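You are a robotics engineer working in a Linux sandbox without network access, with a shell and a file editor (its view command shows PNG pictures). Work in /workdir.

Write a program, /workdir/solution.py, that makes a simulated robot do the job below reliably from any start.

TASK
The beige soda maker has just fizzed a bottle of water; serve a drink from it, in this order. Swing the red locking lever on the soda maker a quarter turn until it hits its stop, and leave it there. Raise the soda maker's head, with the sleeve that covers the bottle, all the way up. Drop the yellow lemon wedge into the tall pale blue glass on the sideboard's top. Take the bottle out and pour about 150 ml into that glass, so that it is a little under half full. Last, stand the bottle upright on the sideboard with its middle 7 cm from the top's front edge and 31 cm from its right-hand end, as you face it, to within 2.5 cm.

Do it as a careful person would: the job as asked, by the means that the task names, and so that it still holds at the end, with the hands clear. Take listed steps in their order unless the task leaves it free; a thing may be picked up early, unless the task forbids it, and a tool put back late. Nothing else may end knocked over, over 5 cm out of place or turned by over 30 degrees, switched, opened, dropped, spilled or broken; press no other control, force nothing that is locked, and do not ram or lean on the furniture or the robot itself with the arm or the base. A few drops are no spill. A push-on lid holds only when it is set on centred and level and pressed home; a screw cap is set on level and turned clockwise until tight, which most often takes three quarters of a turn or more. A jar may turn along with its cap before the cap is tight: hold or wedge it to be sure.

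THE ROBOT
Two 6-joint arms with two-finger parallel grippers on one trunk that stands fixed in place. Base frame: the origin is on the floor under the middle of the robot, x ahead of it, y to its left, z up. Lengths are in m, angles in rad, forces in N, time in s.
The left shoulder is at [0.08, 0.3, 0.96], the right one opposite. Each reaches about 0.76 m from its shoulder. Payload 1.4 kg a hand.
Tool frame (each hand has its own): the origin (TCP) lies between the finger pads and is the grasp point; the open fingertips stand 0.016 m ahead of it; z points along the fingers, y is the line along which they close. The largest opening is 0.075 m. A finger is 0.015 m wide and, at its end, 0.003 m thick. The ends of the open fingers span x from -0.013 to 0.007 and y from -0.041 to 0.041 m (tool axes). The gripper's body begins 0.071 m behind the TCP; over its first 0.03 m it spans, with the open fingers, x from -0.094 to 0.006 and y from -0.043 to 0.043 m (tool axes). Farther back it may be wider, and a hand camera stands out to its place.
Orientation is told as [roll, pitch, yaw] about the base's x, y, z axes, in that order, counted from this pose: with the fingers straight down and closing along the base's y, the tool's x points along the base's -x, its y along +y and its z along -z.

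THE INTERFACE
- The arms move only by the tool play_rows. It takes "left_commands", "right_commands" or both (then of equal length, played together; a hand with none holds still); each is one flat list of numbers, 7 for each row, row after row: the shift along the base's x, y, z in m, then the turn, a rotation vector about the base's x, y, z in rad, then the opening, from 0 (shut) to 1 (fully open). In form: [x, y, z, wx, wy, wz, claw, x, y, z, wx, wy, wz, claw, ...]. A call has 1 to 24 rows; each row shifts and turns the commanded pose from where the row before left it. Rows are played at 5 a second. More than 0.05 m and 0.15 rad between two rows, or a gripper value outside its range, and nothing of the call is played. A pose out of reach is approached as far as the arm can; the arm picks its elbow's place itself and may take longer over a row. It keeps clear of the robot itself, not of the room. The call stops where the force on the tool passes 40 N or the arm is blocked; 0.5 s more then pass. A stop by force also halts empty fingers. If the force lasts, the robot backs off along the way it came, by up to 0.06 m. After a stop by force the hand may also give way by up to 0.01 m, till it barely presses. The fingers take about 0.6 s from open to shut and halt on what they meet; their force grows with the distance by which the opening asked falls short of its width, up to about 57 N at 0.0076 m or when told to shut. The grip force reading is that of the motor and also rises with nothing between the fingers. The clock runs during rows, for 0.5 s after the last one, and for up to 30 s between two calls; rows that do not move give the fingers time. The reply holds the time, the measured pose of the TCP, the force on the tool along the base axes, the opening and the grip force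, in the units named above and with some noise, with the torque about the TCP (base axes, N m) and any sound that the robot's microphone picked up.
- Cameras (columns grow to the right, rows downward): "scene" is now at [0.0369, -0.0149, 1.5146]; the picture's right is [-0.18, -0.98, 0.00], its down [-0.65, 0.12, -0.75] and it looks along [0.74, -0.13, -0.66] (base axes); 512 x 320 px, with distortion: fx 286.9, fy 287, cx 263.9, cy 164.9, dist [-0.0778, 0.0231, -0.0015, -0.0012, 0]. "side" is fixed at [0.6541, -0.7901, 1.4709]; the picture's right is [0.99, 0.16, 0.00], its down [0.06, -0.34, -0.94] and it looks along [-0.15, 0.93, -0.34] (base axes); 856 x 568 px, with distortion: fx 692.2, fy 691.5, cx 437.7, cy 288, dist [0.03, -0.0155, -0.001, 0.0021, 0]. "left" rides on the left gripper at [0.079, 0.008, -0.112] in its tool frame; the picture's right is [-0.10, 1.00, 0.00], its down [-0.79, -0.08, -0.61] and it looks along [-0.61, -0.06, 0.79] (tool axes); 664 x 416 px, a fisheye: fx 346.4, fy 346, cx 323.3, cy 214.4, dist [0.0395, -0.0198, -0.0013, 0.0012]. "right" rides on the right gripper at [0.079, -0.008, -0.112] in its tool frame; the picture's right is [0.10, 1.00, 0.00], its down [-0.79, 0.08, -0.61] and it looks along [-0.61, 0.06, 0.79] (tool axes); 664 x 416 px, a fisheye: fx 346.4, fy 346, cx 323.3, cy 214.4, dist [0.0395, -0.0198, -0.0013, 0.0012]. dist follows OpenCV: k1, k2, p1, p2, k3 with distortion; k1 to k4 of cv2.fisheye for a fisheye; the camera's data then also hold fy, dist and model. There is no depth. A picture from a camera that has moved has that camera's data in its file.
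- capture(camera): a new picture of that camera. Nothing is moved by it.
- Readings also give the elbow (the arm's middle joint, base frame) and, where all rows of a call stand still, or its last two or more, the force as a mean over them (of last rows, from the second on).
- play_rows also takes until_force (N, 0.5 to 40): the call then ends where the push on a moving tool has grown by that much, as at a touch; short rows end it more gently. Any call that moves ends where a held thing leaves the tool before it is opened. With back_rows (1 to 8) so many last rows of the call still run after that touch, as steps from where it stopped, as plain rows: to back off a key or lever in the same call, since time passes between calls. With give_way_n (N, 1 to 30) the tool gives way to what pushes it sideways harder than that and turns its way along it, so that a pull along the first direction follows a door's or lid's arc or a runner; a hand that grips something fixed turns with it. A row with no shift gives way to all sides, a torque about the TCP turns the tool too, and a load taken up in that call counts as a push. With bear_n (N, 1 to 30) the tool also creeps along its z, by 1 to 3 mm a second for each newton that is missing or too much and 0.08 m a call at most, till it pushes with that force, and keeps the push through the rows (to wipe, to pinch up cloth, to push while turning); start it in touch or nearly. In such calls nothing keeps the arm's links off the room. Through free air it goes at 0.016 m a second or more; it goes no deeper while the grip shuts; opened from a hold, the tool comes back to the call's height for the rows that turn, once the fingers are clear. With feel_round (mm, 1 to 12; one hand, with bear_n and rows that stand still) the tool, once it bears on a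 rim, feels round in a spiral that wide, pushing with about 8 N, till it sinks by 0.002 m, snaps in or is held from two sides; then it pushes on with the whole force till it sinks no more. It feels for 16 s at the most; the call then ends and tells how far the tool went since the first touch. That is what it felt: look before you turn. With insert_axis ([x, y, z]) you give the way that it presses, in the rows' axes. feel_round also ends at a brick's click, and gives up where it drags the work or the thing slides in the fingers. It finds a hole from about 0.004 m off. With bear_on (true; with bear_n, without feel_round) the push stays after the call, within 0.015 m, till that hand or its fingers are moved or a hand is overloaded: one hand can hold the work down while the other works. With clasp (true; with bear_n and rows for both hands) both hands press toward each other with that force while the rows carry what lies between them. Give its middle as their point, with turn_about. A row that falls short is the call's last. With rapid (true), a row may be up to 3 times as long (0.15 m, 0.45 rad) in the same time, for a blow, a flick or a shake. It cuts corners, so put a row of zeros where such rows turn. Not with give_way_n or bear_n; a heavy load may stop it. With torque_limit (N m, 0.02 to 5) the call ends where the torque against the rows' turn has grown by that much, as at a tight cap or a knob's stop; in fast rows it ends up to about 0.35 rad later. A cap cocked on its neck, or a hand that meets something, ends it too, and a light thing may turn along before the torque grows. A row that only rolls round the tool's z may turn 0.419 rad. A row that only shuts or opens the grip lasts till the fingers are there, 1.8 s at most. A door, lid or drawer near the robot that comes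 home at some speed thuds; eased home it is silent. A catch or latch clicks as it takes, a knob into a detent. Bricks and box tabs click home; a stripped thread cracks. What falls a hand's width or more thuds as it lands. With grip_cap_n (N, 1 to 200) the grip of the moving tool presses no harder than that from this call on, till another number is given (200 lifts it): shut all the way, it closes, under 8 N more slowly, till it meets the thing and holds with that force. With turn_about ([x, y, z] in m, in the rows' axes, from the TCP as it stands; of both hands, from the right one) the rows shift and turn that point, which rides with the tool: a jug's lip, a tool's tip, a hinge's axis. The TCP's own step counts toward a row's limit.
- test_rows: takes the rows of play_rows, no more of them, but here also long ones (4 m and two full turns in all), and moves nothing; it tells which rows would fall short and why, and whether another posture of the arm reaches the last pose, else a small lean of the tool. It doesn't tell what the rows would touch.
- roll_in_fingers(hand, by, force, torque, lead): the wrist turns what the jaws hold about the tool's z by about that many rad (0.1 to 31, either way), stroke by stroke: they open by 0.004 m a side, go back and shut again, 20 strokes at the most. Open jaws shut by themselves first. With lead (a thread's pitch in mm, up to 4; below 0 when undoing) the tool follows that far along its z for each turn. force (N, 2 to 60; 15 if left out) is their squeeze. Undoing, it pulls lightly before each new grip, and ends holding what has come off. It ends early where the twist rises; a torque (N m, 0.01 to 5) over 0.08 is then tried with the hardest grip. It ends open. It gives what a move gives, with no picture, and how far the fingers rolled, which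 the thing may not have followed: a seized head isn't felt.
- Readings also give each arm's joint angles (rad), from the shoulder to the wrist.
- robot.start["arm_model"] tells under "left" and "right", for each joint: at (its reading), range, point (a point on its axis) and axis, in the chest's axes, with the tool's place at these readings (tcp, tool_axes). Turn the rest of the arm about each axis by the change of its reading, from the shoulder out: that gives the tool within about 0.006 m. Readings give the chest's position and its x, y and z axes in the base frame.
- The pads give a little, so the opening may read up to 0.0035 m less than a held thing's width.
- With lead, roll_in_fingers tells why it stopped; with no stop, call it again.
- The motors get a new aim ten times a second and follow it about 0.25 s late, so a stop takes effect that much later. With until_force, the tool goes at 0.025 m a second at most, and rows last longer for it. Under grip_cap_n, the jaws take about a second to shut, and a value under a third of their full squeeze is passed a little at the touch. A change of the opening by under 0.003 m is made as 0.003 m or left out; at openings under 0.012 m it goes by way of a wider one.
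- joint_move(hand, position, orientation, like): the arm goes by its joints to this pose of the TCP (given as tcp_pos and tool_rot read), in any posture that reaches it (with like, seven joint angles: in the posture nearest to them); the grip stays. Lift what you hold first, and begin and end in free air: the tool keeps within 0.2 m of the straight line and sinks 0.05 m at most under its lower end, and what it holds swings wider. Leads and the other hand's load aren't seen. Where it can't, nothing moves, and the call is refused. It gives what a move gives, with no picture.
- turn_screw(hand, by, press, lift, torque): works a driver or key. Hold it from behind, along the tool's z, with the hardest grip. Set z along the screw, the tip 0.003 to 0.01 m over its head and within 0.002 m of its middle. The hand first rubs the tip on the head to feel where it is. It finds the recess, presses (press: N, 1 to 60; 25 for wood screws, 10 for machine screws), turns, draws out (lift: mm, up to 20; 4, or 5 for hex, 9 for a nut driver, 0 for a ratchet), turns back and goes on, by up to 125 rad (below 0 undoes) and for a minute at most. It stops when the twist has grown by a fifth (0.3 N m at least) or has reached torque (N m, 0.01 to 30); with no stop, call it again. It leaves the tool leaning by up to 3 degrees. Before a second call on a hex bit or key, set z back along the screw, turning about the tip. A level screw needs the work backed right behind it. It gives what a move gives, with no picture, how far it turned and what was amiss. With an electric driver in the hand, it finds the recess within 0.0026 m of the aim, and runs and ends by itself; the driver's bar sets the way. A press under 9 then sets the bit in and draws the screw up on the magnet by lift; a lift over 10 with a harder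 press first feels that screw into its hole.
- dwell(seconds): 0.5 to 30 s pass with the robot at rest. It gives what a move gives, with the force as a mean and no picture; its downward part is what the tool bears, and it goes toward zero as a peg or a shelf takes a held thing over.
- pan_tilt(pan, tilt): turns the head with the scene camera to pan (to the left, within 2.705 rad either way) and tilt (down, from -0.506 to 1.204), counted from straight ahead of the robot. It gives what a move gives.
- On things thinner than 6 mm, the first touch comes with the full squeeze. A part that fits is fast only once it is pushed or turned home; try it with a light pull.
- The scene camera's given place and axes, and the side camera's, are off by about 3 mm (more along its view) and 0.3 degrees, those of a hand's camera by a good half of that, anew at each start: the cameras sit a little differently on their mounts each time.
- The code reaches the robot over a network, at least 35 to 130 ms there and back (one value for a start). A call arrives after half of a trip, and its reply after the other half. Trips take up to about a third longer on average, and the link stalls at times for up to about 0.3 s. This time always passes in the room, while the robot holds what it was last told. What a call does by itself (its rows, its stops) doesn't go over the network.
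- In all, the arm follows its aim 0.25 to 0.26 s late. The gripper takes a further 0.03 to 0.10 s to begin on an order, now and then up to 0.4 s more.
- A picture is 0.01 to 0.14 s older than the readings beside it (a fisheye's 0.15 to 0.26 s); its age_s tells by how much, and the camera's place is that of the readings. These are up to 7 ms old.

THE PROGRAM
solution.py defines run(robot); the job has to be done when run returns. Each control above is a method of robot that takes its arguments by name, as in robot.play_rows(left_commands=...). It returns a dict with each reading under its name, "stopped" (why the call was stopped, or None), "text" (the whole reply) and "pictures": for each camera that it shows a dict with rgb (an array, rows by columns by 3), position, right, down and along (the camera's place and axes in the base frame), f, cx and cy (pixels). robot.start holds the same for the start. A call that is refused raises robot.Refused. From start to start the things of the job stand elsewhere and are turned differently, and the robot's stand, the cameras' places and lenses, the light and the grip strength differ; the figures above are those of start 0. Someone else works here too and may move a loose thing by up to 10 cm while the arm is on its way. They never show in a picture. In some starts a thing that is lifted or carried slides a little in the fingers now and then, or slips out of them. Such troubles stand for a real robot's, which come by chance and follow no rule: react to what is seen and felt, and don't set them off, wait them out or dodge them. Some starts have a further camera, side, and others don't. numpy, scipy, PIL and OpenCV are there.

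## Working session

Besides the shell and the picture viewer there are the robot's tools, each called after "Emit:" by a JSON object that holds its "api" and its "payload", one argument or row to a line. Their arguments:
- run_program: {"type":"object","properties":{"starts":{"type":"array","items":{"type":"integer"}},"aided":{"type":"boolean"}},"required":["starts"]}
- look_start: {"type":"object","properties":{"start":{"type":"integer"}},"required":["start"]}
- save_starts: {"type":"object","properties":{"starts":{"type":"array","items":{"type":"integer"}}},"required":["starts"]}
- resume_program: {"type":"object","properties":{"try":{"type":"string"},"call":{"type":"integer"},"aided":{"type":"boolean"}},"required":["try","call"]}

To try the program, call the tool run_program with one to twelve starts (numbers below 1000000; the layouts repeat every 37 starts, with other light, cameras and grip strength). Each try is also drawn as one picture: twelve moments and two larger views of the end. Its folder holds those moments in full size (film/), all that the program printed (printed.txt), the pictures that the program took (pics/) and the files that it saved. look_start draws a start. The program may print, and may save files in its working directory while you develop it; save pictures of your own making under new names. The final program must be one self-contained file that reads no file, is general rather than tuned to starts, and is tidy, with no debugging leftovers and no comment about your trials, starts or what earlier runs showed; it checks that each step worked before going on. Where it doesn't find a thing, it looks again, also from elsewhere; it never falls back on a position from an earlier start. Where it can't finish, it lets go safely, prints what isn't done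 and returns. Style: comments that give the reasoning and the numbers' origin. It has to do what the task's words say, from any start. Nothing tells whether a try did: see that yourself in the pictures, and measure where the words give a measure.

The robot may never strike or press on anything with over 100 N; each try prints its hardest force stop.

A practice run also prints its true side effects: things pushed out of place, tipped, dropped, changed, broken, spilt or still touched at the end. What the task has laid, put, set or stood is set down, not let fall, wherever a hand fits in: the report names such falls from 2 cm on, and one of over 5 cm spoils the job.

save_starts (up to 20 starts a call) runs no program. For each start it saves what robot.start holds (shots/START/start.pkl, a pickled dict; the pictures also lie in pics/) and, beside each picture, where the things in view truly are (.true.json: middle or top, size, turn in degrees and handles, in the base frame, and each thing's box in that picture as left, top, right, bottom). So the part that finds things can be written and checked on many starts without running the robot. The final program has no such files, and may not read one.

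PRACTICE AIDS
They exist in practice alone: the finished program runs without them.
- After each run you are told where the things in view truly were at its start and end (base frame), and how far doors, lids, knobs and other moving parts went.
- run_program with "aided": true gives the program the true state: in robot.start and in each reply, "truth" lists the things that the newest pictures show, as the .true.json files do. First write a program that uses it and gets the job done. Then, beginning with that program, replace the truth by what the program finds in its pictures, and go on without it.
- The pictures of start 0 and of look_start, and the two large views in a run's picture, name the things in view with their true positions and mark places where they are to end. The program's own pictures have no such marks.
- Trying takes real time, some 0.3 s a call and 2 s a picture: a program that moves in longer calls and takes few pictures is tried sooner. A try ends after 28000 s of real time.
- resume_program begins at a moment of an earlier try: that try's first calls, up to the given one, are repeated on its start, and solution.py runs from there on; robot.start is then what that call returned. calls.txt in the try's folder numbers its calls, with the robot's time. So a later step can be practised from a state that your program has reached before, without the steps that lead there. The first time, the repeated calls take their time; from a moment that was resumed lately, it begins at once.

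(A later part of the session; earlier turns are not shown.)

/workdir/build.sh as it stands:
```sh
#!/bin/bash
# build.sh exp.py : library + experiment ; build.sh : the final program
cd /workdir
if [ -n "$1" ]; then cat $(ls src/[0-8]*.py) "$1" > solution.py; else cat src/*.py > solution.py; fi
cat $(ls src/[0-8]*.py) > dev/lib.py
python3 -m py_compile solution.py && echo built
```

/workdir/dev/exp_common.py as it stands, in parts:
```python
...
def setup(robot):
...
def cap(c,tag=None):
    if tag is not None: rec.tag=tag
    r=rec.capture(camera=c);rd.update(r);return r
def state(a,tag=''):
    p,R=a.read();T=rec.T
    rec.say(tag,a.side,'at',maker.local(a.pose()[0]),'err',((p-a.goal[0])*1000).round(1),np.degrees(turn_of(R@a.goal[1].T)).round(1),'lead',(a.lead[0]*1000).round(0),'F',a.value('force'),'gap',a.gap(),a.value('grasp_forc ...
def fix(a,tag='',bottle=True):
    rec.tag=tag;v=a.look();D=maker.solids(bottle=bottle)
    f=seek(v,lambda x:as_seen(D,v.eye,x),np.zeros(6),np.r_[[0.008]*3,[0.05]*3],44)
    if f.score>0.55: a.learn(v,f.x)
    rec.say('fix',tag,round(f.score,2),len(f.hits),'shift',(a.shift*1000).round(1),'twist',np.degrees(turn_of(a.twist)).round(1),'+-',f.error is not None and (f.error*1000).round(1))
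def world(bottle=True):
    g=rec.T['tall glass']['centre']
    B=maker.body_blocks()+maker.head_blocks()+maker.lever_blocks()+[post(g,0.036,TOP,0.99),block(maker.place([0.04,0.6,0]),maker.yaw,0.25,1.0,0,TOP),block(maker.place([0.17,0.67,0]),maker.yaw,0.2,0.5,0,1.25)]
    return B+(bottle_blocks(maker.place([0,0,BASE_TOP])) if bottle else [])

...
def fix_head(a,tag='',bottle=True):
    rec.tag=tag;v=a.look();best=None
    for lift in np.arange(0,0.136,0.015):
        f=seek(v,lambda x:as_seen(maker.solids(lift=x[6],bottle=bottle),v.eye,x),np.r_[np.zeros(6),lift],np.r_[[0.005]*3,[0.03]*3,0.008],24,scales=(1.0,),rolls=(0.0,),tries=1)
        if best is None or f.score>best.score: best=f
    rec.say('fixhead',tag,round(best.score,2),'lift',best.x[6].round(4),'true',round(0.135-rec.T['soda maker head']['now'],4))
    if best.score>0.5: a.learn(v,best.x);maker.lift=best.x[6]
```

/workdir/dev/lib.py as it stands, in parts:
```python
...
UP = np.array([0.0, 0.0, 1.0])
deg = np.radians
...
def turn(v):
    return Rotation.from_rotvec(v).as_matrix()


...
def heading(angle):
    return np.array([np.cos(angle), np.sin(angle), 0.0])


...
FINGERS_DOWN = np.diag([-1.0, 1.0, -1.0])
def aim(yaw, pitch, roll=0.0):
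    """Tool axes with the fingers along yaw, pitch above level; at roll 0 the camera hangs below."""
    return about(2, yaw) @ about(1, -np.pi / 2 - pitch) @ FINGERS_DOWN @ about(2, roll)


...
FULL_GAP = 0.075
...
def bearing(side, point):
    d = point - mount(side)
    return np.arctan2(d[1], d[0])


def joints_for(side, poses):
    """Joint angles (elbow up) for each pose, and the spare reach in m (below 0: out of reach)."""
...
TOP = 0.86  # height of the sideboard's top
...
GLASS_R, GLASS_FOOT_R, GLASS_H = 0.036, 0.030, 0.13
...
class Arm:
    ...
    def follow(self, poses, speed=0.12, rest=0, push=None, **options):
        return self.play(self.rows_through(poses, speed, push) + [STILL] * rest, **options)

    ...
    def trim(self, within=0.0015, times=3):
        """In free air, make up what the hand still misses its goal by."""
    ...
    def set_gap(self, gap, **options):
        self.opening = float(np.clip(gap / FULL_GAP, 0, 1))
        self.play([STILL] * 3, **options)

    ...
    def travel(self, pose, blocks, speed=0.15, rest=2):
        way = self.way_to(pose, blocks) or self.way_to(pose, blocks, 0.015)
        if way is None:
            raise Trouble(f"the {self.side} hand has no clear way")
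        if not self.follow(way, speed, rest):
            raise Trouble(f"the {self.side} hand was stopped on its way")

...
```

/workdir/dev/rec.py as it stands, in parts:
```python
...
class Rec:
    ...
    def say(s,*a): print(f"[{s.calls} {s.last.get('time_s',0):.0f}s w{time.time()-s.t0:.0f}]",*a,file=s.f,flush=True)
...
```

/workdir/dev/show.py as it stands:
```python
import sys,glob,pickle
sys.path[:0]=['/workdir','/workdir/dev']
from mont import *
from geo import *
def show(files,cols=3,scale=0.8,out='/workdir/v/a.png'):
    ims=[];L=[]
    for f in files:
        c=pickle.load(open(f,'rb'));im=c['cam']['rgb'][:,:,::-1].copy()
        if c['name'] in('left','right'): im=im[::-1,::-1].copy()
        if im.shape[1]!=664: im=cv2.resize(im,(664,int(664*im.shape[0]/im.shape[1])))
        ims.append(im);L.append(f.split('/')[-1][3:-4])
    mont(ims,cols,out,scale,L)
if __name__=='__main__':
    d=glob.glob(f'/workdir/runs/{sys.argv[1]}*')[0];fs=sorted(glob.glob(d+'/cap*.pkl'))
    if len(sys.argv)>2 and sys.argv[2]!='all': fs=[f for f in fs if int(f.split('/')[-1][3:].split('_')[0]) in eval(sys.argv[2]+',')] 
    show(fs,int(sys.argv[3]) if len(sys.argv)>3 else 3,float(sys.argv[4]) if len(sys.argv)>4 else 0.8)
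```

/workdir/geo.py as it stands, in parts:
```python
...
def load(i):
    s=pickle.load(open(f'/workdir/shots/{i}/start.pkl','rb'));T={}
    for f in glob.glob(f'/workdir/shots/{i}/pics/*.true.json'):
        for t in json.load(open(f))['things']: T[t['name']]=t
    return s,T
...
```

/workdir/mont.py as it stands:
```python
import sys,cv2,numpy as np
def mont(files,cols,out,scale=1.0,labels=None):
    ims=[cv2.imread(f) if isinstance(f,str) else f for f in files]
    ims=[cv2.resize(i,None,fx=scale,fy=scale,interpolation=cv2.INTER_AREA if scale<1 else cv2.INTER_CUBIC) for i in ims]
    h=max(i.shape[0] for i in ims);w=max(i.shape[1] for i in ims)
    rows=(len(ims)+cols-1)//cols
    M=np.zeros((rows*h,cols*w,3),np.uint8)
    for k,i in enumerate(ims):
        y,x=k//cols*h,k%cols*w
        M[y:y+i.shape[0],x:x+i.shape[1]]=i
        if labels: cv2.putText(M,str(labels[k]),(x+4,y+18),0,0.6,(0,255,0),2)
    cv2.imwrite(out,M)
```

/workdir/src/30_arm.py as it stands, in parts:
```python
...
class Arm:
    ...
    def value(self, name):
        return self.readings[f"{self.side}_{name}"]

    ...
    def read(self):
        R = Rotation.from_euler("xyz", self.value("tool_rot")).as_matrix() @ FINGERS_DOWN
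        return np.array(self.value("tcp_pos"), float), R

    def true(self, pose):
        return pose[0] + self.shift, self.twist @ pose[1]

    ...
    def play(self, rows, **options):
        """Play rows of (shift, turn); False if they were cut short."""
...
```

View /workdir/v/a.png

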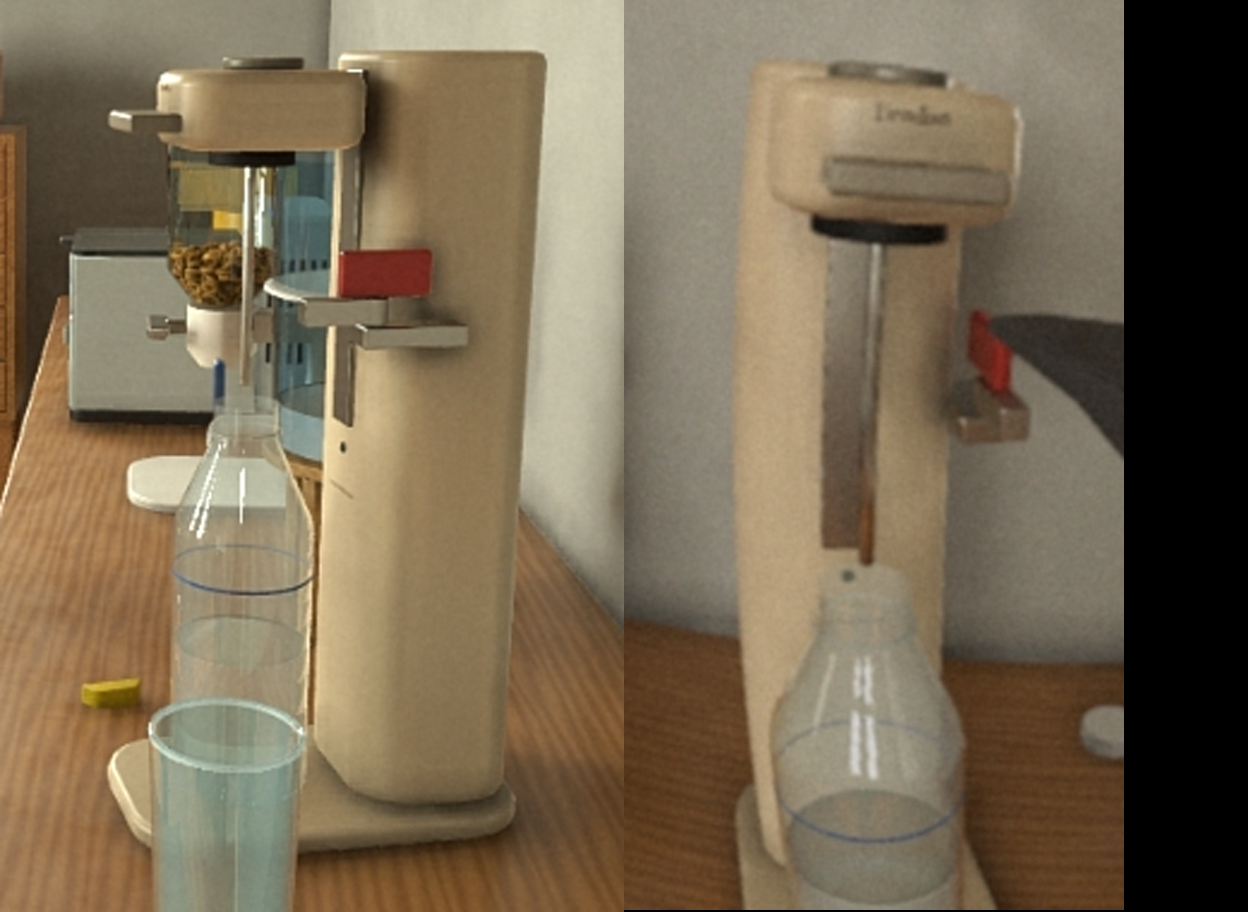

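```bash
cd /workdir; cat > dev/e1.py <<'EOF'
def run(robot):
    setup(robot);a=arms['left'];r=arms['right']
    fix_head(r,'r0')
    B=world()
    r.travel((np.array([0.30,-0.3,1.08]),aim(0,-0.3)),B,0.2)
    L=rec.T['lemon wedge'];c=np.array(L['centre']);yaw=deg(L['yaw'])+np.pi;rec.say(L)
    R=aim(yaw,deg(-70));tip=np.array([-0.002,0,0.010])
    G=lambda h:(c+h*UP-R@tip,R)
    rec.say('spare',joints_for('left',[G(0),G(0.08)])[1])
    a.opening=0.06/FULL_GAP
    a.travel(G(0.09),B);a.trim();state(a,'hover');fix(a,'hover');cap('scene','hover')
    a.follow([G(0.04)],0.08,2);a.trim();state(a,'low');fix(a,'low')
    a.follow([G(-0.008)],0.05,2);state(a,'down');fix(a,'down');cap('side')
    a.set_gap(0,grip_cap_n=5);state(a,'shut');cap('left','shut')
    a.follow([G(0.05)],0.08,2);state(a,'up');cap('left','up');rec.say(rec.T['lemon wedge'])
    g=np.array(rec.T['tall glass']['centre']);g[2]=TOP+GLASS_H
    R2=aim(bearing('left',g),deg(-15))
    D=lambda h:(g+h*UP-R2@tip,R2)
    rec.say('spare',joints_for('left',[D(0.06),D(0.03)])[1])
    a.travel(D(0.06),B);a.trim();state(a,'over');fix(a,'over');cap('scene');cap('side');rec.say(rec.T['lemon wedge'])
EOF
cat dev/exp_common.py dev/e1.py > /tmp/e.py; ./build.sh /tmp/e.py
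python3 - <<'EOF'
import sys;sys.path[:0]=['/workdir/dev']
from lib import *
g=np.array([0.622,-0.183,0.99]);tip=np.array([-0.002,0,0.010])
for p in (0,-10,-15,-20,-30,-40):
    R2=aim(bearing('left',g),deg(p));print(p,joints_for('left',[(g+h*UP-R2@tip,R2) for h in (0.03,0.06)])[1])
c=np.array([0.568,0.121,0.867])
for p in (-90,-80,-70,-60,-50):
    R=aim(deg(19),deg(p));print(p,joints_for('left',[(c+h*UP-R@tip,R) for h in (0,0.09)])[1])
EOF
```

```text
built
0 [0.03451968 0.02728085]
-10 [0.01302915 0.00358282]
-15 [-0.00112964 -0.01149009]
-20 [-0.01720095 -0.02834265]
-30 [-0.05394982 -0.06626665]
-40 [-0.09503762 -0.10805944]
-90 [-0.0579681  -0.08884793]
-80 [-0.02528798 -0.05854288]
-70 [ 0.00828892 -0.02654701]
-60 [0.04224857 0.00678259]
-50 [0.07602826 0.04109926]
```

```bash
cd /workdir; sed -i 's/R=aim(yaw,deg(-70))/R=aim(yaw-deg(15),deg(-55))/; s/R2=aim(bearing(.left.,g),deg(-15))/R2=aim(bearing("left",g),deg(-5))/' dev/e1.py; cat dev/exp_common.py dev/e1.py > /tmp/e.py; ./build.sh /tmp/e.py; grep -n "aim" dev/e1.py
```

```text
built
5:    r.travel((np.array([0.30,-0.3,1.08]),aim(0,-0.3)),B,0.2)
7:    R=aim(yaw-deg(15),deg(-55));tip=np.array([-0.002,0,0.010])
17:    R2=aim(bearing("left",g),deg(-5))
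```

Emit:
{"api": "resume_program", "payload": {
  "try": "015_start23",
  "call": 149,
  "aided": true
}}

```text
start 23: the program ran to its end; ended at 205 s after 21 calls; force stops 0; side effects: lemon wedge is still touched; picture: runs/016_start23/film.png
truly, at the start (base frame, m): soda maker catch middle [0.706, -0.026, 1.176], turned to 0.0 degrees (shut 0.0, open 90.0); soda maker head middle [0.657, 0.027, 1.132], slid to 0.135 (shut 0.0, open 0.138); lemon wedge middle [0.568, 0.121, 0.867], turned -161.0 degrees; tall glass middle [0.622, -0.183, 0.925], turned 136.0 degrees; soda bottle middle [0.656, 0.027, 0.989], turned 180.0 degrees; sideboard top [0.511, 0.76, 0.86], turned -180.0 degrees; filter spigot middle [0.644, 0.287, 1.044], turned to 0.0 degrees (shut 0.0, open 60.0); linen cupboard drawer middle [0.624, 0.1, 0.733], slid to 0.0 (shut 0.0, open 0.304); water filter middle [0.734, 0.287, 0.99], turned -90.0 degrees; dispenser knob middle [0.606, 0.62, 1.026], turned to 0.0 degrees (shut 0.0, open 360.0); filter reservoir middle [0.756, 0.287, 1.145], turned -90.0 degrees; cereal dispenser middle [0.676, 0.62, 1.035], turned -90.0 degrees
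truly, at the end (base frame, m): soda maker catch middle [0.699, -0.051, 1.176], turned to 90.0 degrees (shut 0.0, open 90.0); soda maker head middle [0.641, -0.006, 1.267], slid to 0.0002 (shut 0.0, open 0.138); lemon wedge middle [0.588, -0.166, 1.111], turned 143.0 degrees; tall glass middle [0.622, -0.183, 0.925], turned 136.0 degrees; soda bottle middle [0.641, -0.005, 0.989], turned -166.0 degrees; sideboard top [0.511, 0.76, 0.86], turned -180.0 degrees; soda maker middle [0.684, 0.005, 1.08], turned -76.0 degrees; fizz button middle [0.645, -0.005, 1.294], slid to -0.0 (shut 0.0, open 0.003); lid middle [0.85, -0.15, 0.868], turned -180.0 degrees
truly, parts that move: soda maker catch turns from 0 (shut) to 90 (open) degrees: 0 at the start, 0 to 90 on the way, 90 at the end; soda maker head slides from 0 (shut) to 138 (open) mm: 135 at the start, 0 to 135 on the way, 0.2 at the end; filter spigot turns from 0 (shut) to 60 (open) degrees: 0 at the start, 0 to 0 on the way, 0 at the end; linen cupboard drawer slides from 0 (shut) to 304 (open) mm: 0 at the start, 0 to 0 on the way, 0 at the end; dispenser knob turns from 0 (shut) to 360 (open) degrees: 0 at the start, 0 to 0 on the way, 0 at the end; fizz button slides from 0 (shut) to 3 (open) mm: -0 at the start, -0 to -0 on the way, -0 at the end
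```

```bash
cd /workdir; cat runs/016_start23/log.txt; ls runs/016_start23; python3 dev/show.py 016 "3,5,6,7,8,9,10,11,12" 3 0.9
```

```text
[0 175s w0] restored
[2 175s w5] fixhead r0 0.42 lift 0.0611 true 0.1348
[3 181s w30] {'name': 'lemon wedge', 'centre': [0.568, 0.121, 0.867], 'size': [0.044, 0.014, 0.014], 'yaw': -161.0, 'tilt': 0, 'foot_top_z': [0.86, 0.874]}
[3 181s w30] spare [0.075  0.0438]
[5 186s w60] hover left at [-0.0451  0.1418  0.9648] err [ 0.8 -0.5  0.8] [ 0.1 -0.3  0.1] lead [ 2. -0.  0.] F [-0.4, 0.2, 0.0] gap 0.06 0.0 | lever 90.0 head 0.0002
[6 186s w63] fix hover 0.57 414 shift [-11.4  -6.3  15.6] twist [-0.7 -5.7  0.2] +- [0.6 1.2 2.1 3.6 5.7 3.8]
[8 189s w78] low left at [-0.0458  0.1412  0.9145] err [ 0.2 -1.2  0.5] [-0.1  0.1  0.3] lead [ 2. -0.  0.] F [-5.2, 1.5, -0.1] gap 0.06 0.3 | lever 90.0 head 0.0002
[9 189s w81] fix low 0.52 294 shift [-11.4  -6.3  15.6] twist [-0.7 -5.7  0.2] +- [0.6 1.9 1.8 4.4 5.2 6.2]
[10 191s w93] down left at [-0.0444  0.1409  0.8803] err [ 1.6 -1.2 14.3] [ 0.2 -0.5  0. ] lead [ 2. -0.  0.] F [3.3, -4.1, 8.4] gap 0.06 0.0 | lever 90.0 head 0.0002
[11 191s w97] fix down 0.57 229 shift [-11.4  -8.6  10.3] twist [-1.3 -6.2  0.1] +- [0.7 2.7 1.5 4.2 4.6 8.5]
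[13 197s w122] shut left at [-0.0397  0.1381  0.8744] err [ 6.8 -0.5 13.7] [-0.1 -2.   0.1] lead [ 2. -0.  0.] F [-2.1, 1.6, 4.7] gap 0.0134 7.5 | lever 90.0 head 0.0002
[15 199s w134] up left at [-0.0446  0.1431  0.916 ] err [ 0.9  1.  -8. ] [0.5 0.6 0. ] lead [ 2. -0.  0.] F [2.1, -0.8, -0.1] gap 0.0134 7.4 | lever 90.0 head 0.0002
[16 199s w136] {'name': 'lemon wedge', 'centre': [0.563, 0.119, 0.906], 'size': [0.044, 0.014, 0.014], 'yaw': -176.0, 'tilt': 3, 'foot_top_z': [0.898, 0.914]}
[16 199s w136] spare [0.0166 0.025 ]
[18 204s w163]    !! ['stopped in row 1 (left hand): the arm was blocked; the commanded pose is now the measured one']
[18 204s w163] over left at [-0.0669 -0.1567  1.0606] err [0. 0. 0.] [0. 0. 0.] lead [0. 0. 0.] F [0.1, 0.0, 0.5] gap 0.0134 7.3 | lever 90.0 head 0.0002
[19 204s w167] fix over 0.4 302 shift [-11.4  -8.6  10.3] twist [-1.3 -6.2  0.1] +- [1.7 1.2 1.1 2.3 6.1 5.4]
[21 204s w173] {'name': 'lemon wedge', 'centre': [0.588, -0.166, 1.115], 'size': [0.044, 0.014, 0.014], 'yaw': 143.0, 'tilt': 55, 'foot_top_z': [1.092, 1.137]}
calls.txt
cap01_scene_.pkl
cap02_right_r0.pkl
cap03_left_hover.pkl
cap04_scene_hover.pkl
cap05_left_low.pkl
cap06_left_down.pkl
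cap07_side_down.pkl
cap08_left_shut.pkl
cap09_left_up.pkl
cap10_left_over.pkl
cap11_scene_over.pkl
cap12_side_over.pkl
film
film.png
log.txt
pics
printed.txt
raw.txt
solution.py
states.pkl
```

View /workdir/v/a.png

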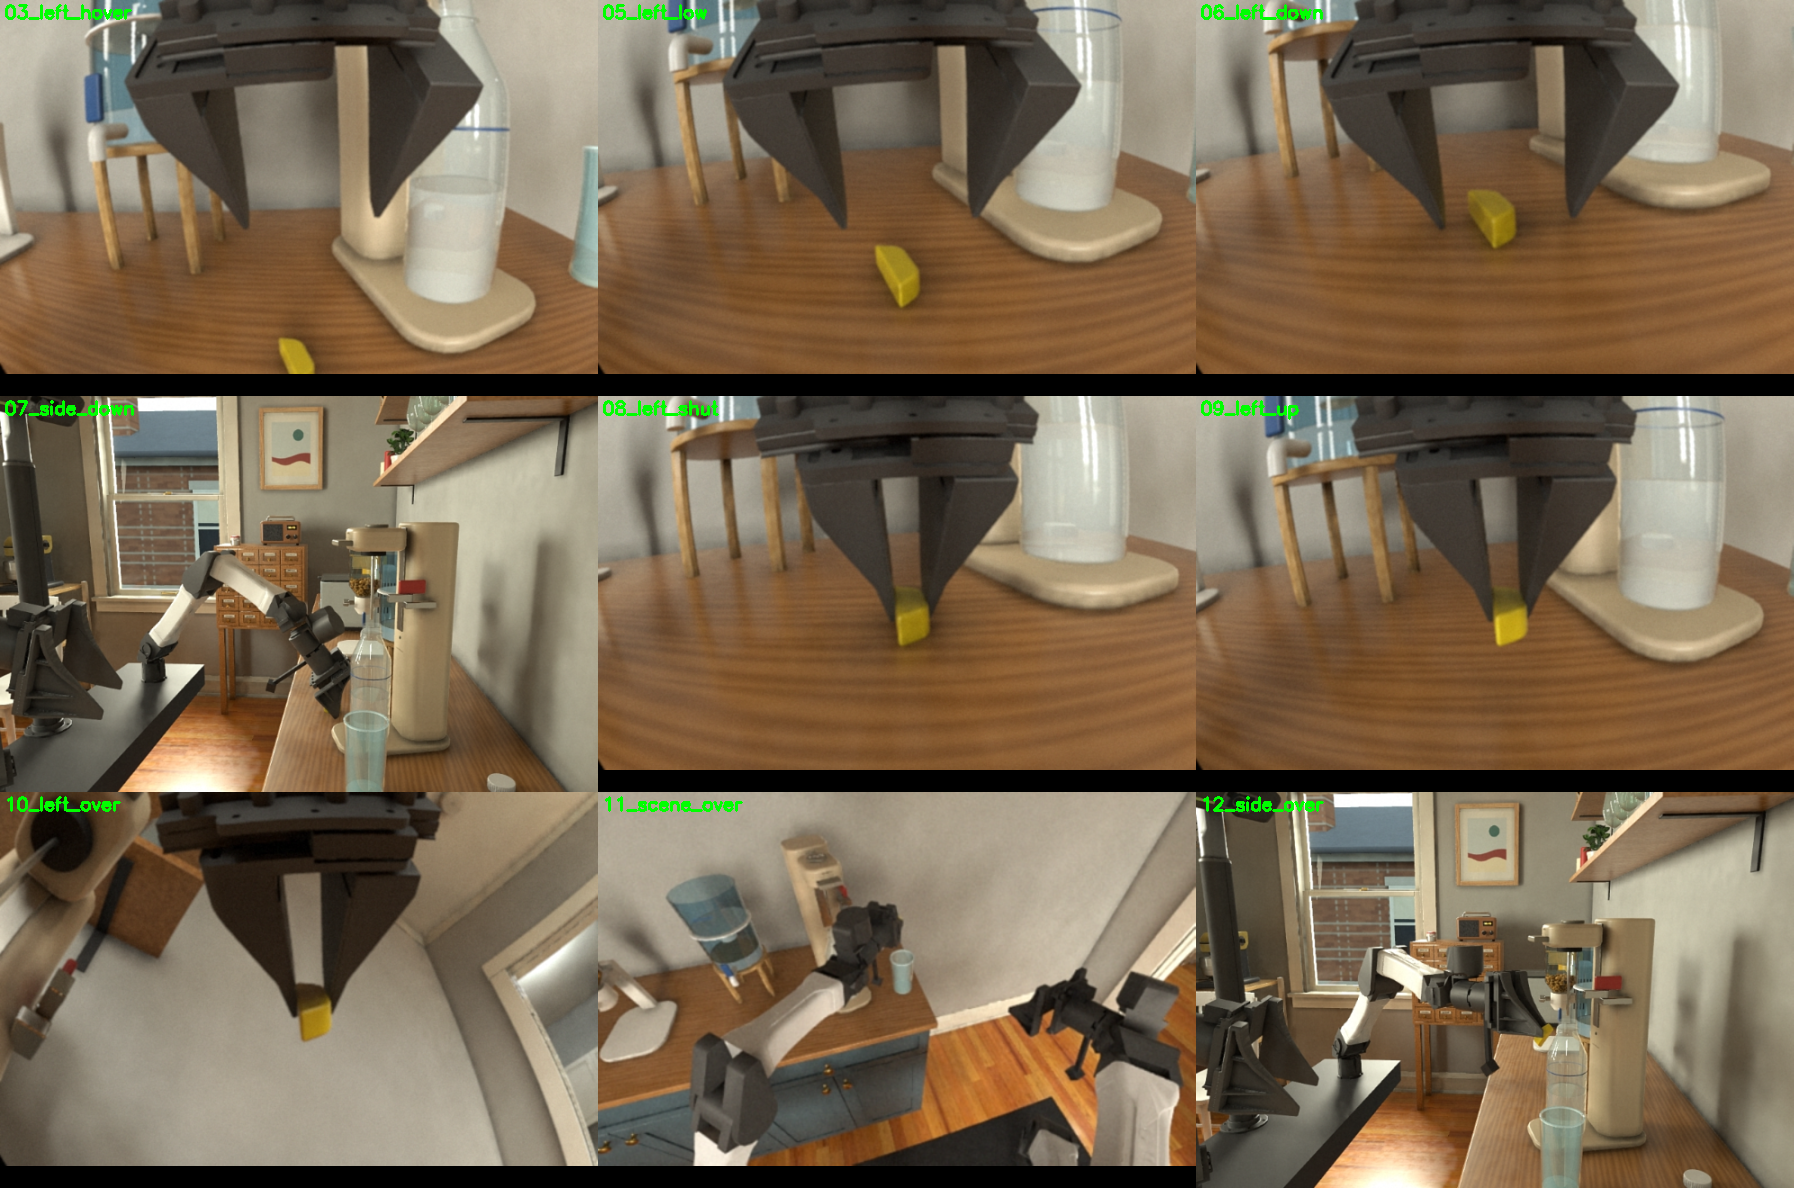

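```bash
cd /workdir; grep -n "play_rows" runs/016_start23/raw.txt | tail -3 | cut -c1-1100; tail -1 runs/016_start23/raw.txt | cut -c1-900; python3 - <<'EOF'
import sys;sys.path[:0]=['/workdir/dev']
from lib import *
g=np.array([0.622,-0.183,0.99]);tip=np.array([-0.002,0,0.010])
R2=aim(bearing('left',g),deg(-5));p=g+0.06*UP-R2@tip
sh=np.array([-11.4,-8.6,10.3])/1000;tw=turn(deg([-1.3,-6.2,0.1]))
print(p,p-sh,joints_for('left',[(p,R2),(p-sh,tw.T@R2)]))
EOF
```

```text
15:15 play_rows {'left_commands': 6} time_s: 198.8 | left_tcp_pos: [0.5729, 0.13, 0.9057] | left_tool_rot: [0.044, -0.494, 0.046] | left_force: [2.1, -0.8, -0.1] | left_mean force: [-1.32, 0.07, -0.68] | left_ft_torque: [0.0, -0.01, -0.01] | left_finger_gap: 0.0134 | left_grasp_force: 7.4 | left_joint angles: [0.361, 0.874, 0.0, 0.897, 0.927, 1.801, 0.367] | left_elbow: [0.2679, 0.2211, 1.13] | right_tcp_pos: [0.277, -0.3605, 1.1022] | right_tool_rot: [0.206, -1.311, -0.005] | right_force: [-0.1, -0.9, 1.2] | right_mean force: [-0.31, -0.48, 1.7] | right_ft_torque: [0.03, 0.04, -0.06] | right_finger_gap: 0.075 | right_grasp_force: 0.1 | right_joint angles: [-0.923, -0.859, 0.0, 2.293, 0.686, 0.503, -0.438] | right_elbow: [-0.0478, -0.1571, 1.133] | left joints allow a turn about the tool's z of: [2.443, -1.571] | chest position: [0.0001, 0.0001, 0.96] | chest axes: [[1.0, 0.0, 0.0], [0.0, 1.0, 0.0], [0.0, 0.0, 1.0]] | head pan, tilt: [-0.291, 0.803]
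17:17 play_rows {'left_commands': 14} time_s: 202.8 | left_tcp_pos: [0.6294, -0.168, 1.0027] | left_tool_rot: [-0.222, -1.323, -0.487] | left_force: [4.9, -3.7, -0.2] | left_mean force: [3.95, -2.88, -0.3] | left_ft_torque: [0.07, 0.11, 0.0] | left_finger_gap: 0.0134 | left_grasp_force: 7.4 | left_joint angles: [0.677, 1.216, 0.0, 0.391, 0.206, 1.534, 0.047] | left_elbow: [0.269, 0.1321, 1.0518] | right_tcp_pos: [0.277, -0.3604, 1.1022] | right_tool_rot: [0.208, -1.311, -0.005] | right_force: [-0.8, -0.9, 0.9] | right_mean force: [-0.31, -0.44, 1.28] | right_ft_torque: [0.02, 0.06, 0.01] | right_finger_gap: 0.075 | right_grasp_force: 0.0 | right_joint angles: [-0.923, -0.859, 0.0, 2.293, 0.686, 0.503, -0.438] | right_elbow: [-0.0478, -0.1571, 1.133] | left joints allow a turn about the tool's z of: [2.094, -1.92] | chest position: [0.0001, 0.0001, 0.96] | chest axes: [[1.0, 0.0, 0.0], [0.0, 1.0, 0.0], [0.0, 0.0, 1.0]] | head pan, tilt: [-0.291, 0.803]
18:18 play_rows {'left_commands': 1} time_s: 204.2 | left_tcp_pos: [0.6256, -0.166, 1.0503] | left_tool_rot: [-0.285, -1.383, -0.426] | left_force: [0.1, 0.0, 0.5] | left_ft_torque: [0.05, 0.01, 0.01] | left_finger_gap: 0.0134 | left_grasp_force: 7.3 | left_joint angles: [0.677, 1.192, 0.0, 0.3, 0.26, 1.534, 0.047] | left_elbow: [0.2671, 0.1339, 1.058] | right_tcp_pos: [0.2772, -0.3607, 1.1021] | right_tool_rot: [0.209, -1.309, -0.007] | right_force: [1.3, -0.8, -0.1] | right_ft_torque: [-0.01, -0.01, 0.0] | right_finger_gap: 0.075 | right_grasp_force: 0.1 | right_joint angles: [-0.923, -0.857, 0.0, 2.293, 0.686, 0.503, -0.44] | right_elbow: [-0.0478, -0.1571, 1.133] | left joints allow a turn about the tool's z of: [2.094, -1.92] | chest position: [0.0001, 0.0001, 0.96] | chest axes: [[1.0, 0.0, 0.0], [0.0, 1.0, 0.0], [0.0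, 0.0, 1.0]] | head pan, tilt: [-0.291, 0.803] | stops so far: 1 | stopped in row 1 (left hand): the arm was blocked; the commanded pose is now the measured one
21 capture {'camera': 'side'} taken
[ 0.61431268 -0.17639328  1.04887917] [ 0.62571268 -0.16779328  1.03857917] (array([[ 7.09943602e-01,  1.00958378e+00,  7.48648264e-01,
        -1.00169253e-01,  1.57079633e+00,  3.02772094e-17],
       [ 6.79267847e-01,  1.14303313e+00,  4.42596787e-01,
         1.69210985e-01,  1.53170247e+00,  4.69642608e-02]]), array([0.0165955 , 0.00264481]))
```

```bash
cd /workdir; python3 - <<'EOF'
import sys,pickle,glob;sys.path[:0]=['/workdir/dev']
from lib import *
np.set_printoptions(precision=4,suppress=True)
for n in ('09_left_up','10_left_over'):
    c=pickle.load(open(f'runs/016_start23/cap{n}.pkl','rb'));cam=c['cam'];r=c['read']
    R=Rotation.from_euler('xyz',r['left_tool_rot']).as_matrix()@FINGERS_DOWN
    print(n,cam['position'],np.array(r['left_tcp_pos'])+R@[0.079,0.008,-0.112],cam.get('age_s'),c['T']['lemon wedge']['centre'])
EOF
cat runs/016_start23/calls.txt | tail -8; grep -n "play_rows" runs/016_start23/raw.txt | head -3 | cut -c1-1000
```

```text
09_left_up [0.4512 0.1257 0.9684] [0.4501 0.1274 0.9671] 0.233 [0.563, 0.119, 0.906]
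10_left_over [ 0.5355 -0.0833  0.9973] [ 0.5342 -0.0815  0.9923] 0.245 [0.591, -0.168, 1.157]
163 196.9 s capture
164 198.8 s play_rows
165 198.9 s capture
166 202.8 s play_rows
167 204.2 s play_rows
168 204.3 s capture
169 204.9 s capture
170 205.0 s capture
3:3 play_rows {'right_commands': 15} time_s: 180.7 | left_tcp_pos: [0.3005, 0.3003, 1.0597] | left_tool_rot: [0.002, -1.273, -0.002] | left_force: [0.1, 0.7, 0.0] | left_mean force: [0.01, 0.02, -0.08] | left_ft_torque: [0.01, 0.02, 0.02] | left_finger_gap: 0.075 | left_grasp_force: 0.1 | left_joint angles: [-0.002, -1.08, 0.0, 2.536, 0.414, 1.569, -0.002] | left_elbow: [-0.1531, 0.299, 1.0841] | right_tcp_pos: [0.277, -0.3603, 1.1026] | right_tool_rot: [0.194, -1.311, 0.011] | right_force: [-0.5, -1.4, 1.9] | right_mean force: [0.45, -0.65, 1.63] | right_ft_torque: [0.08, 0.06, -0.01] | right_finger_gap: 0.075 | right_grasp_force: 0.0 | right_joint angles: [-0.923, -0.859, 0.0, 2.29, 0.689, 0.503, -0.443] | right_elbow: [-0.0478, -0.1571, 1.133] | right joints allow a turn about the tool's z of: [2.793, -1.745] | chest position: [0.0001, 0.0001, 0.96] | chest axes: [[1.0, 0.0, 0.0], [0.0, 1.0, 0.0], [0.0, 0.0, 1.0]] | head pan, tilt: [-0.291, 0.803]
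4:4 play_rows {'left_commands': 15} time_s: 185.1 | left_tcp_pos: [0.558, 0.1206, 0.9636] | left_tool_rot: [0.003, -0.602, 0.065] | left_force: [-6.5, 3.7, -2.0] | left_mean force: [-7.76, 3.8, -2.76] | left_ft_torque: [-0.02, 0.08, 0.01] | left_finger_gap: 0.06 | left_grasp_force: 0.0 | left_joint angles: [0.396, 0.686, 0.0, 1.028, 0.876, 1.827, 0.387] | left_elbow: [0.2329, 0.2279, 1.164] | right_tcp_pos: [0.277, -0.3603, 1.1026] | right_tool_rot: [0.203, -1.311, 0.0] | right_force: [-0.3, -0.1, 1.9] | right_mean force: [-0.27, -0.44, 2.03] | right_ft_torque: [0.02, 0.06, -0.03] | right_finger_gap: 0.075 | right_grasp_force: 0.0 | right_joint angles: [-0.923, -0.859, 0.0, 2.292, 0.688, 0.503, -0.44] | right_elbow: [-0.0478, -0.1571, 1.133] | left joints allow a turn about the tool's z of: [2.443, -1.571] | chest position: [0.0001, 0.0001, 0.96] | chest axes: [[1.0, 0.0, 0.0], [0.0, 1.0, 0.0], [0.0, 0.0, 1.0]] | head pan, tilt: [-0.291, 0.803]
5:5 play_rows {'left_commands': 1} time_s: 185.9 | left_tcp_pos: [0.5614, 0.12, 0.9648] | left_tool_rot: [0.002, -0.616, 0.07] | left_force: [-0.4, 0.2, 0.0] | left_ft_torque: [-0.03, 0.1, 0.04] | left_finger_gap: 0.06 | left_grasp_force: 0.0 | left_joint angles: [0.396, 0.689, 0.0, 1.023, 0.866, 1.834, 0.389] | left_elbow: [0.2329, 0.2279, 1.164] | right_tcp_pos: [0.277, -0.3604, 1.1025] | right_tool_rot: [0.203, -1.311, 0.0] | right_force: [0.1, 0.2, 2.6] | right_ft_torque: [0.01, 0.07, -0.01] | right_finger_gap: 0.075 | right_grasp_force: 0.0 | right_joint angles: [-0.923, -0.859, 0.0, 2.292, 0.688, 0.503, -0.44] | right_elbow: [-0.0478, -0.1571, 1.133] | left joints allow a turn about the tool's z of: [2.443, -1.571] | chest position: [0.0001, 0.0001, 0.96] | chest axes: [[1.0, 0.0, 0.0], [0.0, 1.0, 0.0], [0.0, 0.0, 1.0]] | head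 pan, tilt: [-0.291, 0.803]
```

View /workdir/runs/016_start23/film.png

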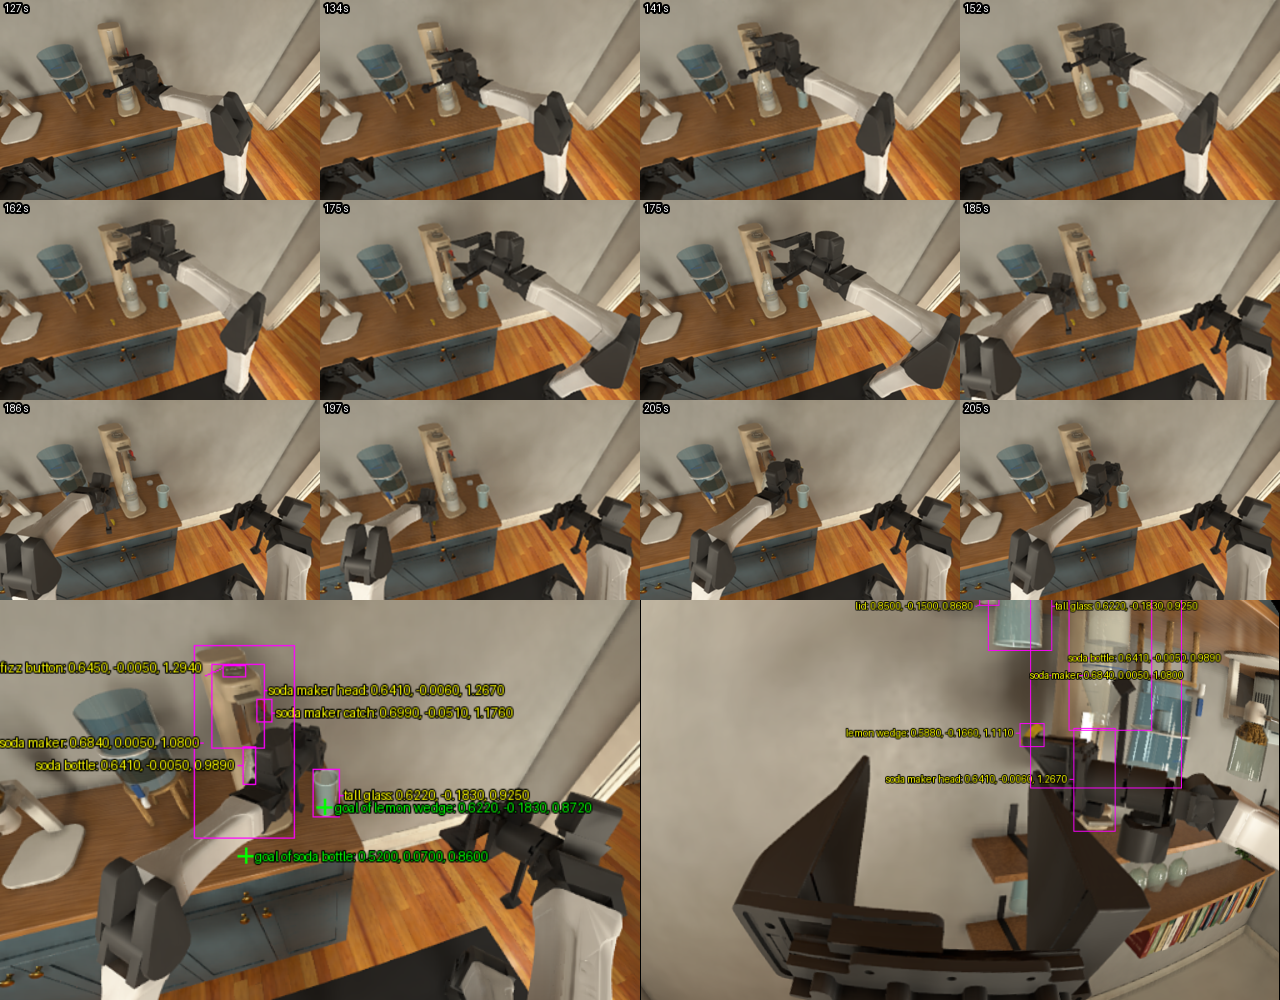

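```bash
cd /workdir; cat > dev/e1.py <<'EOF'
def run(robot):
    setup(robot);a=arms['left']
    def rep(t):
        cap('scene',t);rec.say(t,'read',a.read()[0],'told',a.told[0],'q',np.array(a.value('joint angles'))[[0,1,3,4,5,6]],'q told',joints_for('left',[a.told]),'F',a.value('force'),'lemon',rec.T['lemon wedge']['centre'])
    rep('0')
    for k in range(3):
        rd.update(rec.dwell(seconds=0.5));rep('dwell')
    p,R=a.true(a.goal);u=heading(bearing('left',p))
    for d in (0.005,0.01,0.02,0.04):
        a.follow([(p-d*u,R)],0.05,2);rep(f'back{d}')
EOF
cat dev/exp_common.py dev/e1.py > /tmp/e.py; ./build.sh /tmp/e.py
```

```text
built
```

Emit:
{"api": "resume_program", "payload": {
  "try": "016_start23",
  "call": 166,
  "aided": true
}}

```text
start 23: the program ran to its end; ended at 213 s after 16 calls; force stops 0; side effects: lemon wedge is still touched; picture: runs/017_start23/film.png
truly, at the start (base frame, m): soda maker catch middle [0.706, -0.026, 1.176], turned to 0.0 degrees (shut 0.0, open 90.0); soda maker head middle [0.657, 0.027, 1.132], slid to 0.135 (shut 0.0, open 0.138); lemon wedge middle [0.568, 0.121, 0.867], turned -161.0 degrees; tall glass middle [0.622, -0.183, 0.925], turned 136.0 degrees; soda bottle middle [0.656, 0.027, 0.989], turned 180.0 degrees; sideboard top [0.511, 0.76, 0.86], turned -180.0 degrees; filter spigot middle [0.644, 0.287, 1.044], turned to 0.0 degrees (shut 0.0, open 60.0); linen cupboard drawer middle [0.624, 0.1, 0.733], slid to 0.0 (shut 0.0, open 0.304); water filter middle [0.734, 0.287, 0.99], turned -90.0 degrees; dispenser knob middle [0.606, 0.62, 1.026], turned to 0.0 degrees (shut 0.0, open 360.0); filter reservoir middle [0.756, 0.287, 1.145], turned -90.0 degrees; cereal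 dispenser middle [0.676, 0.62, 1.035], turned -90.0 degrees
truly, at the end (base frame, m): soda maker catch middle [0.699, -0.051, 1.176], turned to 90.0 degrees (shut 0.0, open 90.0); soda maker head middle [0.641, -0.006, 1.267], slid to 0.0002 (shut 0.0, open 0.138); lemon wedge middle [0.574, -0.152, 1.039], turned 143.0 degrees; tall glass middle [0.622, -0.183, 0.925], turned 136.0 degrees; soda bottle middle [0.641, -0.005, 0.989], turned -166.0 degrees; sideboard top [0.511, 0.76, 0.86], turned -180.0 degrees; soda maker middle [0.684, 0.005, 1.08], turned -76.0 degrees; fizz button middle [0.645, -0.005, 1.294], slid to -0.0 (shut 0.0, open 0.003); lid middle [0.85, -0.15, 0.868], turned -180.0 degrees; linen cupboard drawer middle [0.624, 0.1, 0.733], slid to 0.0 (shut 0.0, open 0.304); filter spigot middle [0.644, 0.287, 1.044], turned to 0.0 degrees (shut 0.0, open 60.0)
truly, parts that move: soda maker catch turns from 0 (shut) to 90 (open) degrees: 0 at the start, 0 to 90 on the way, 90 at the end; soda maker head slides from 0 (shut) to 138 (open) mm: 135 at the start, 0.2 to 135 on the way, 0.2 at the end; filter spigot turns from 0 (shut) to 60 (open) degrees: 0 at the start, 0 to 0 on the way, 0 at the end; linen cupboard drawer slides from 0 (shut) to 304 (open) mm: 0 at the start, 0 to 0 on the way, 0 at the end; dispenser knob turns from 0 (shut) to 360 (open) degrees: 0 at the start, 0 to 0 on the way, 0 at the end; fizz button slides from 0 (shut) to 3 (open) mm: -0 at the start, -0 to -0 on the way, -0 at the end
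```

```bash
cd /workdir; cat runs/017_start23/log.txt
```

```text
[0 203s w0] restored
[2 203s w3] 0 read [ 0.6295 -0.1683  1.0028] told [ 0.6282 -0.1703  1.0348] q [0.677 1.216 0.391 0.206 1.534 0.047] q told (array([[0.6813, 1.1756, 0.4003, 0.1714, 1.5388, 0.0488]]), array([0.0017])) F [5.3, -4.1, -0.5] lemon [0.602, -0.177, 1.097]
[4 204s w12] dwell read [ 0.6299 -0.1689  1.0189] told [ 0.6282 -0.1703  1.0348] q [0.677 1.201 0.389 0.188 1.534 0.047] q told (array([[0.6813, 1.1756, 0.4003, 0.1714, 1.5388, 0.0488]]), array([0.0017])) F [7.9, -5.3, 0.2] lemon [0.596, -0.171, 1.078]
[6 206s w20] dwell read [ 0.6295 -0.1689  1.0157] told [ 0.6282 -0.1703  1.0348] q [0.677 1.199 0.396 0.188 1.534 0.047] q told (array([[0.6813, 1.1756, 0.4003, 0.1714, 1.5388, 0.0488]]), array([0.0017])) F [7.3, -5.3, -0.9] lemon [0.589, -0.165, 1.023]
[8 207s w31] dwell read [ 0.6294 -0.1689  1.0153] told [ 0.6282 -0.1703  1.0348] q [0.677 1.199 0.398 0.188 1.534 0.047] q told (array([[0.6813, 1.1756, 0.4003, 0.1714, 1.5388, 0.0488]]), array([0.0017])) F [6.4, -5.2, 0.4] lemon [0.589, -0.165, 1.023]
[10 208s w40] back0.005 read [ 0.6221 -0.1623  1.064 ] told [ 0.6227 -0.1652  1.046 ] q [0.677 1.035 0.602 0.065 1.532 0.047] q told (array([[0.6804, 1.0728, 0.5671, 0.0964, 1.5377, 0.0485]]), array([0.0069])) F [-12.4, 11.3, -3.4] lemon [0.578, -0.155, 1.022]
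[12 210s w49] back0.01 read [ 0.6172 -0.1586  1.0487] told [ 0.619  -0.1617  1.0459] q [0.677 0.995 0.707 0.033 1.532 0.047] q told (array([[0.6796, 1.021 , 0.6667, 0.0486, 1.5366, 0.0484]]), array([0.0117])) F [-13.4, 11.3, -4.2] lemon [0.579, -0.157, 0.999]
[14 211s w61] back0.02 read [ 0.611  -0.1531  1.0231] told [ 0.6117 -0.1547  1.0457] q [ 0.675  0.951  0.852 -0.028  1.532  0.047] q told (array([[ 0.6779,  0.9415,  0.8162, -0.0214,  1.5344,  0.048 ]]), array([0.0213])) F [-4.4, 2.9, -3.2] lemon [0.581, -0.159, 1.009]
[16 213s w73] back0.04 read [ 0.596  -0.14    1.0227] told [ 0.597  -0.1407  1.0455] q [ 0.675  0.84   1.054 -0.113  1.531  0.047] q told (array([[ 0.6744,  0.8209,  1.0352, -0.1198,  1.5298,  0.0471]]), array([0.0402])) F [-2.6, 2.7, -2.7] lemon [0.574, -0.152, 1.039]
```

```bash
cd /workdir; cat > dev/e1.py <<'EOF'
def run(robot):
    setup(robot);a=arms['left']
    rd.update(rec.dwell(seconds=2))
    def watch(n):
        for k in range(n):
            r=cap('left','w');c=r['pictures']['left']
            rec.say(round(c['age_s'],3),np.array(c['position']),rec.T['lemon wedge']['centre'])
    watch(1)
    a.play([[0,0,0.04,0,0,0]]);rec.say(rd['time_s'],a.read()[0]);watch(22)
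EOF
cat dev/exp_common.py dev/e1.py > /tmp/e.py; ./build.sh /tmp/e.py; tail -1 runs/017_start23/calls.txt
```

```text
built
182 212.9 s capture
```

Emit:
{"api": "resume_program", "payload": {
  "try": "017_start23",
  "call": 182,
  "aided": true
}}

```text
start 23: the program ran to its end; ended at 220 s after 26 calls; force stops 0; side effects: lemon wedge is still touched; picture: runs/018_start23/film.png
truly, at the start (base frame, m): soda maker catch middle [0.706, -0.026, 1.176], turned to 0.0 degrees (shut 0.0, open 90.0); soda maker head middle [0.657, 0.027, 1.132], slid to 0.135 (shut 0.0, open 0.138); lemon wedge middle [0.568, 0.121, 0.867], turned -161.0 degrees; tall glass middle [0.622, -0.183, 0.925], turned 136.0 degrees; soda bottle middle [0.656, 0.027, 0.989], turned 180.0 degrees; sideboard top [0.511, 0.76, 0.86], turned -180.0 degrees; filter spigot middle [0.644, 0.287, 1.044], turned to 0.0 degrees (shut 0.0, open 60.0); linen cupboard drawer middle [0.624, 0.1, 0.733], slid to 0.0 (shut 0.0, open 0.304); water filter middle [0.734, 0.287, 0.99], turned -90.0 degrees; dispenser knob middle [0.606, 0.62, 1.026], turned to 0.0 degrees (shut 0.0, open 360.0); filter reservoir middle [0.756, 0.287, 1.145], turned -90.0 degrees; cereal dispenser middle [0.676, 0.62, 1.035], turned -90.0 degrees
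truly, at the end (base frame, m): soda maker catch middle [0.699, -0.051, 1.176], turned to 90.0 degrees (shut 0.0, open 90.0); soda maker head middle [0.641, -0.006, 1.267], slid to 0.0002 (shut 0.0, open 0.138); lemon wedge middle [0.575, -0.153, 1.083], turned 143.0 degrees; tall glass middle [0.622, -0.183, 0.925], turned 136.0 degrees; soda bottle middle [0.641, -0.005, 0.989], turned -166.0 degrees; sideboard top [0.511, 0.76, 0.86], turned -180.0 degrees; soda maker middle [0.684, 0.005, 1.08], turned -76.0 degrees; fizz button middle [0.645, -0.005, 1.294], slid to -0.0 (shut 0.0, open 0.003); lid middle [0.85, -0.15, 0.868], turned -180.0 degrees; linen cupboard drawer middle [0.624, 0.1, 0.733], slid to 0.0 (shut 0.0, open 0.304); filter spigot middle [0.644, 0.287, 1.044], turned to 0.0 degrees (shut 0.0, open 60.0)
truly, parts that move: soda maker catch turns from 0 (shut) to 90 (open) degrees: 0 at the start, 0 to 90 on the way, 90 at the end; soda maker head slides from 0 (shut) to 138 (open) mm: 135 at the start, 0.2 to 135 on the way, 0.2 at the end; filter spigot turns from 0 (shut) to 60 (open) degrees: 0 at the start, 0 to 0 on the way, 0 at the end; linen cupboard drawer slides from 0 (shut) to 304 (open) mm: 0 at the start, 0 to 0 on the way, 0 at the end; dispenser knob turns from 0 (shut) to 360 (open) degrees: 0 at the start, 0 to 0 on the way, 0 at the end; fizz button slides from 0 (shut) to 3 (open) mm: -0 at the start, -0 to -0 on the way, -0 at the end
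```

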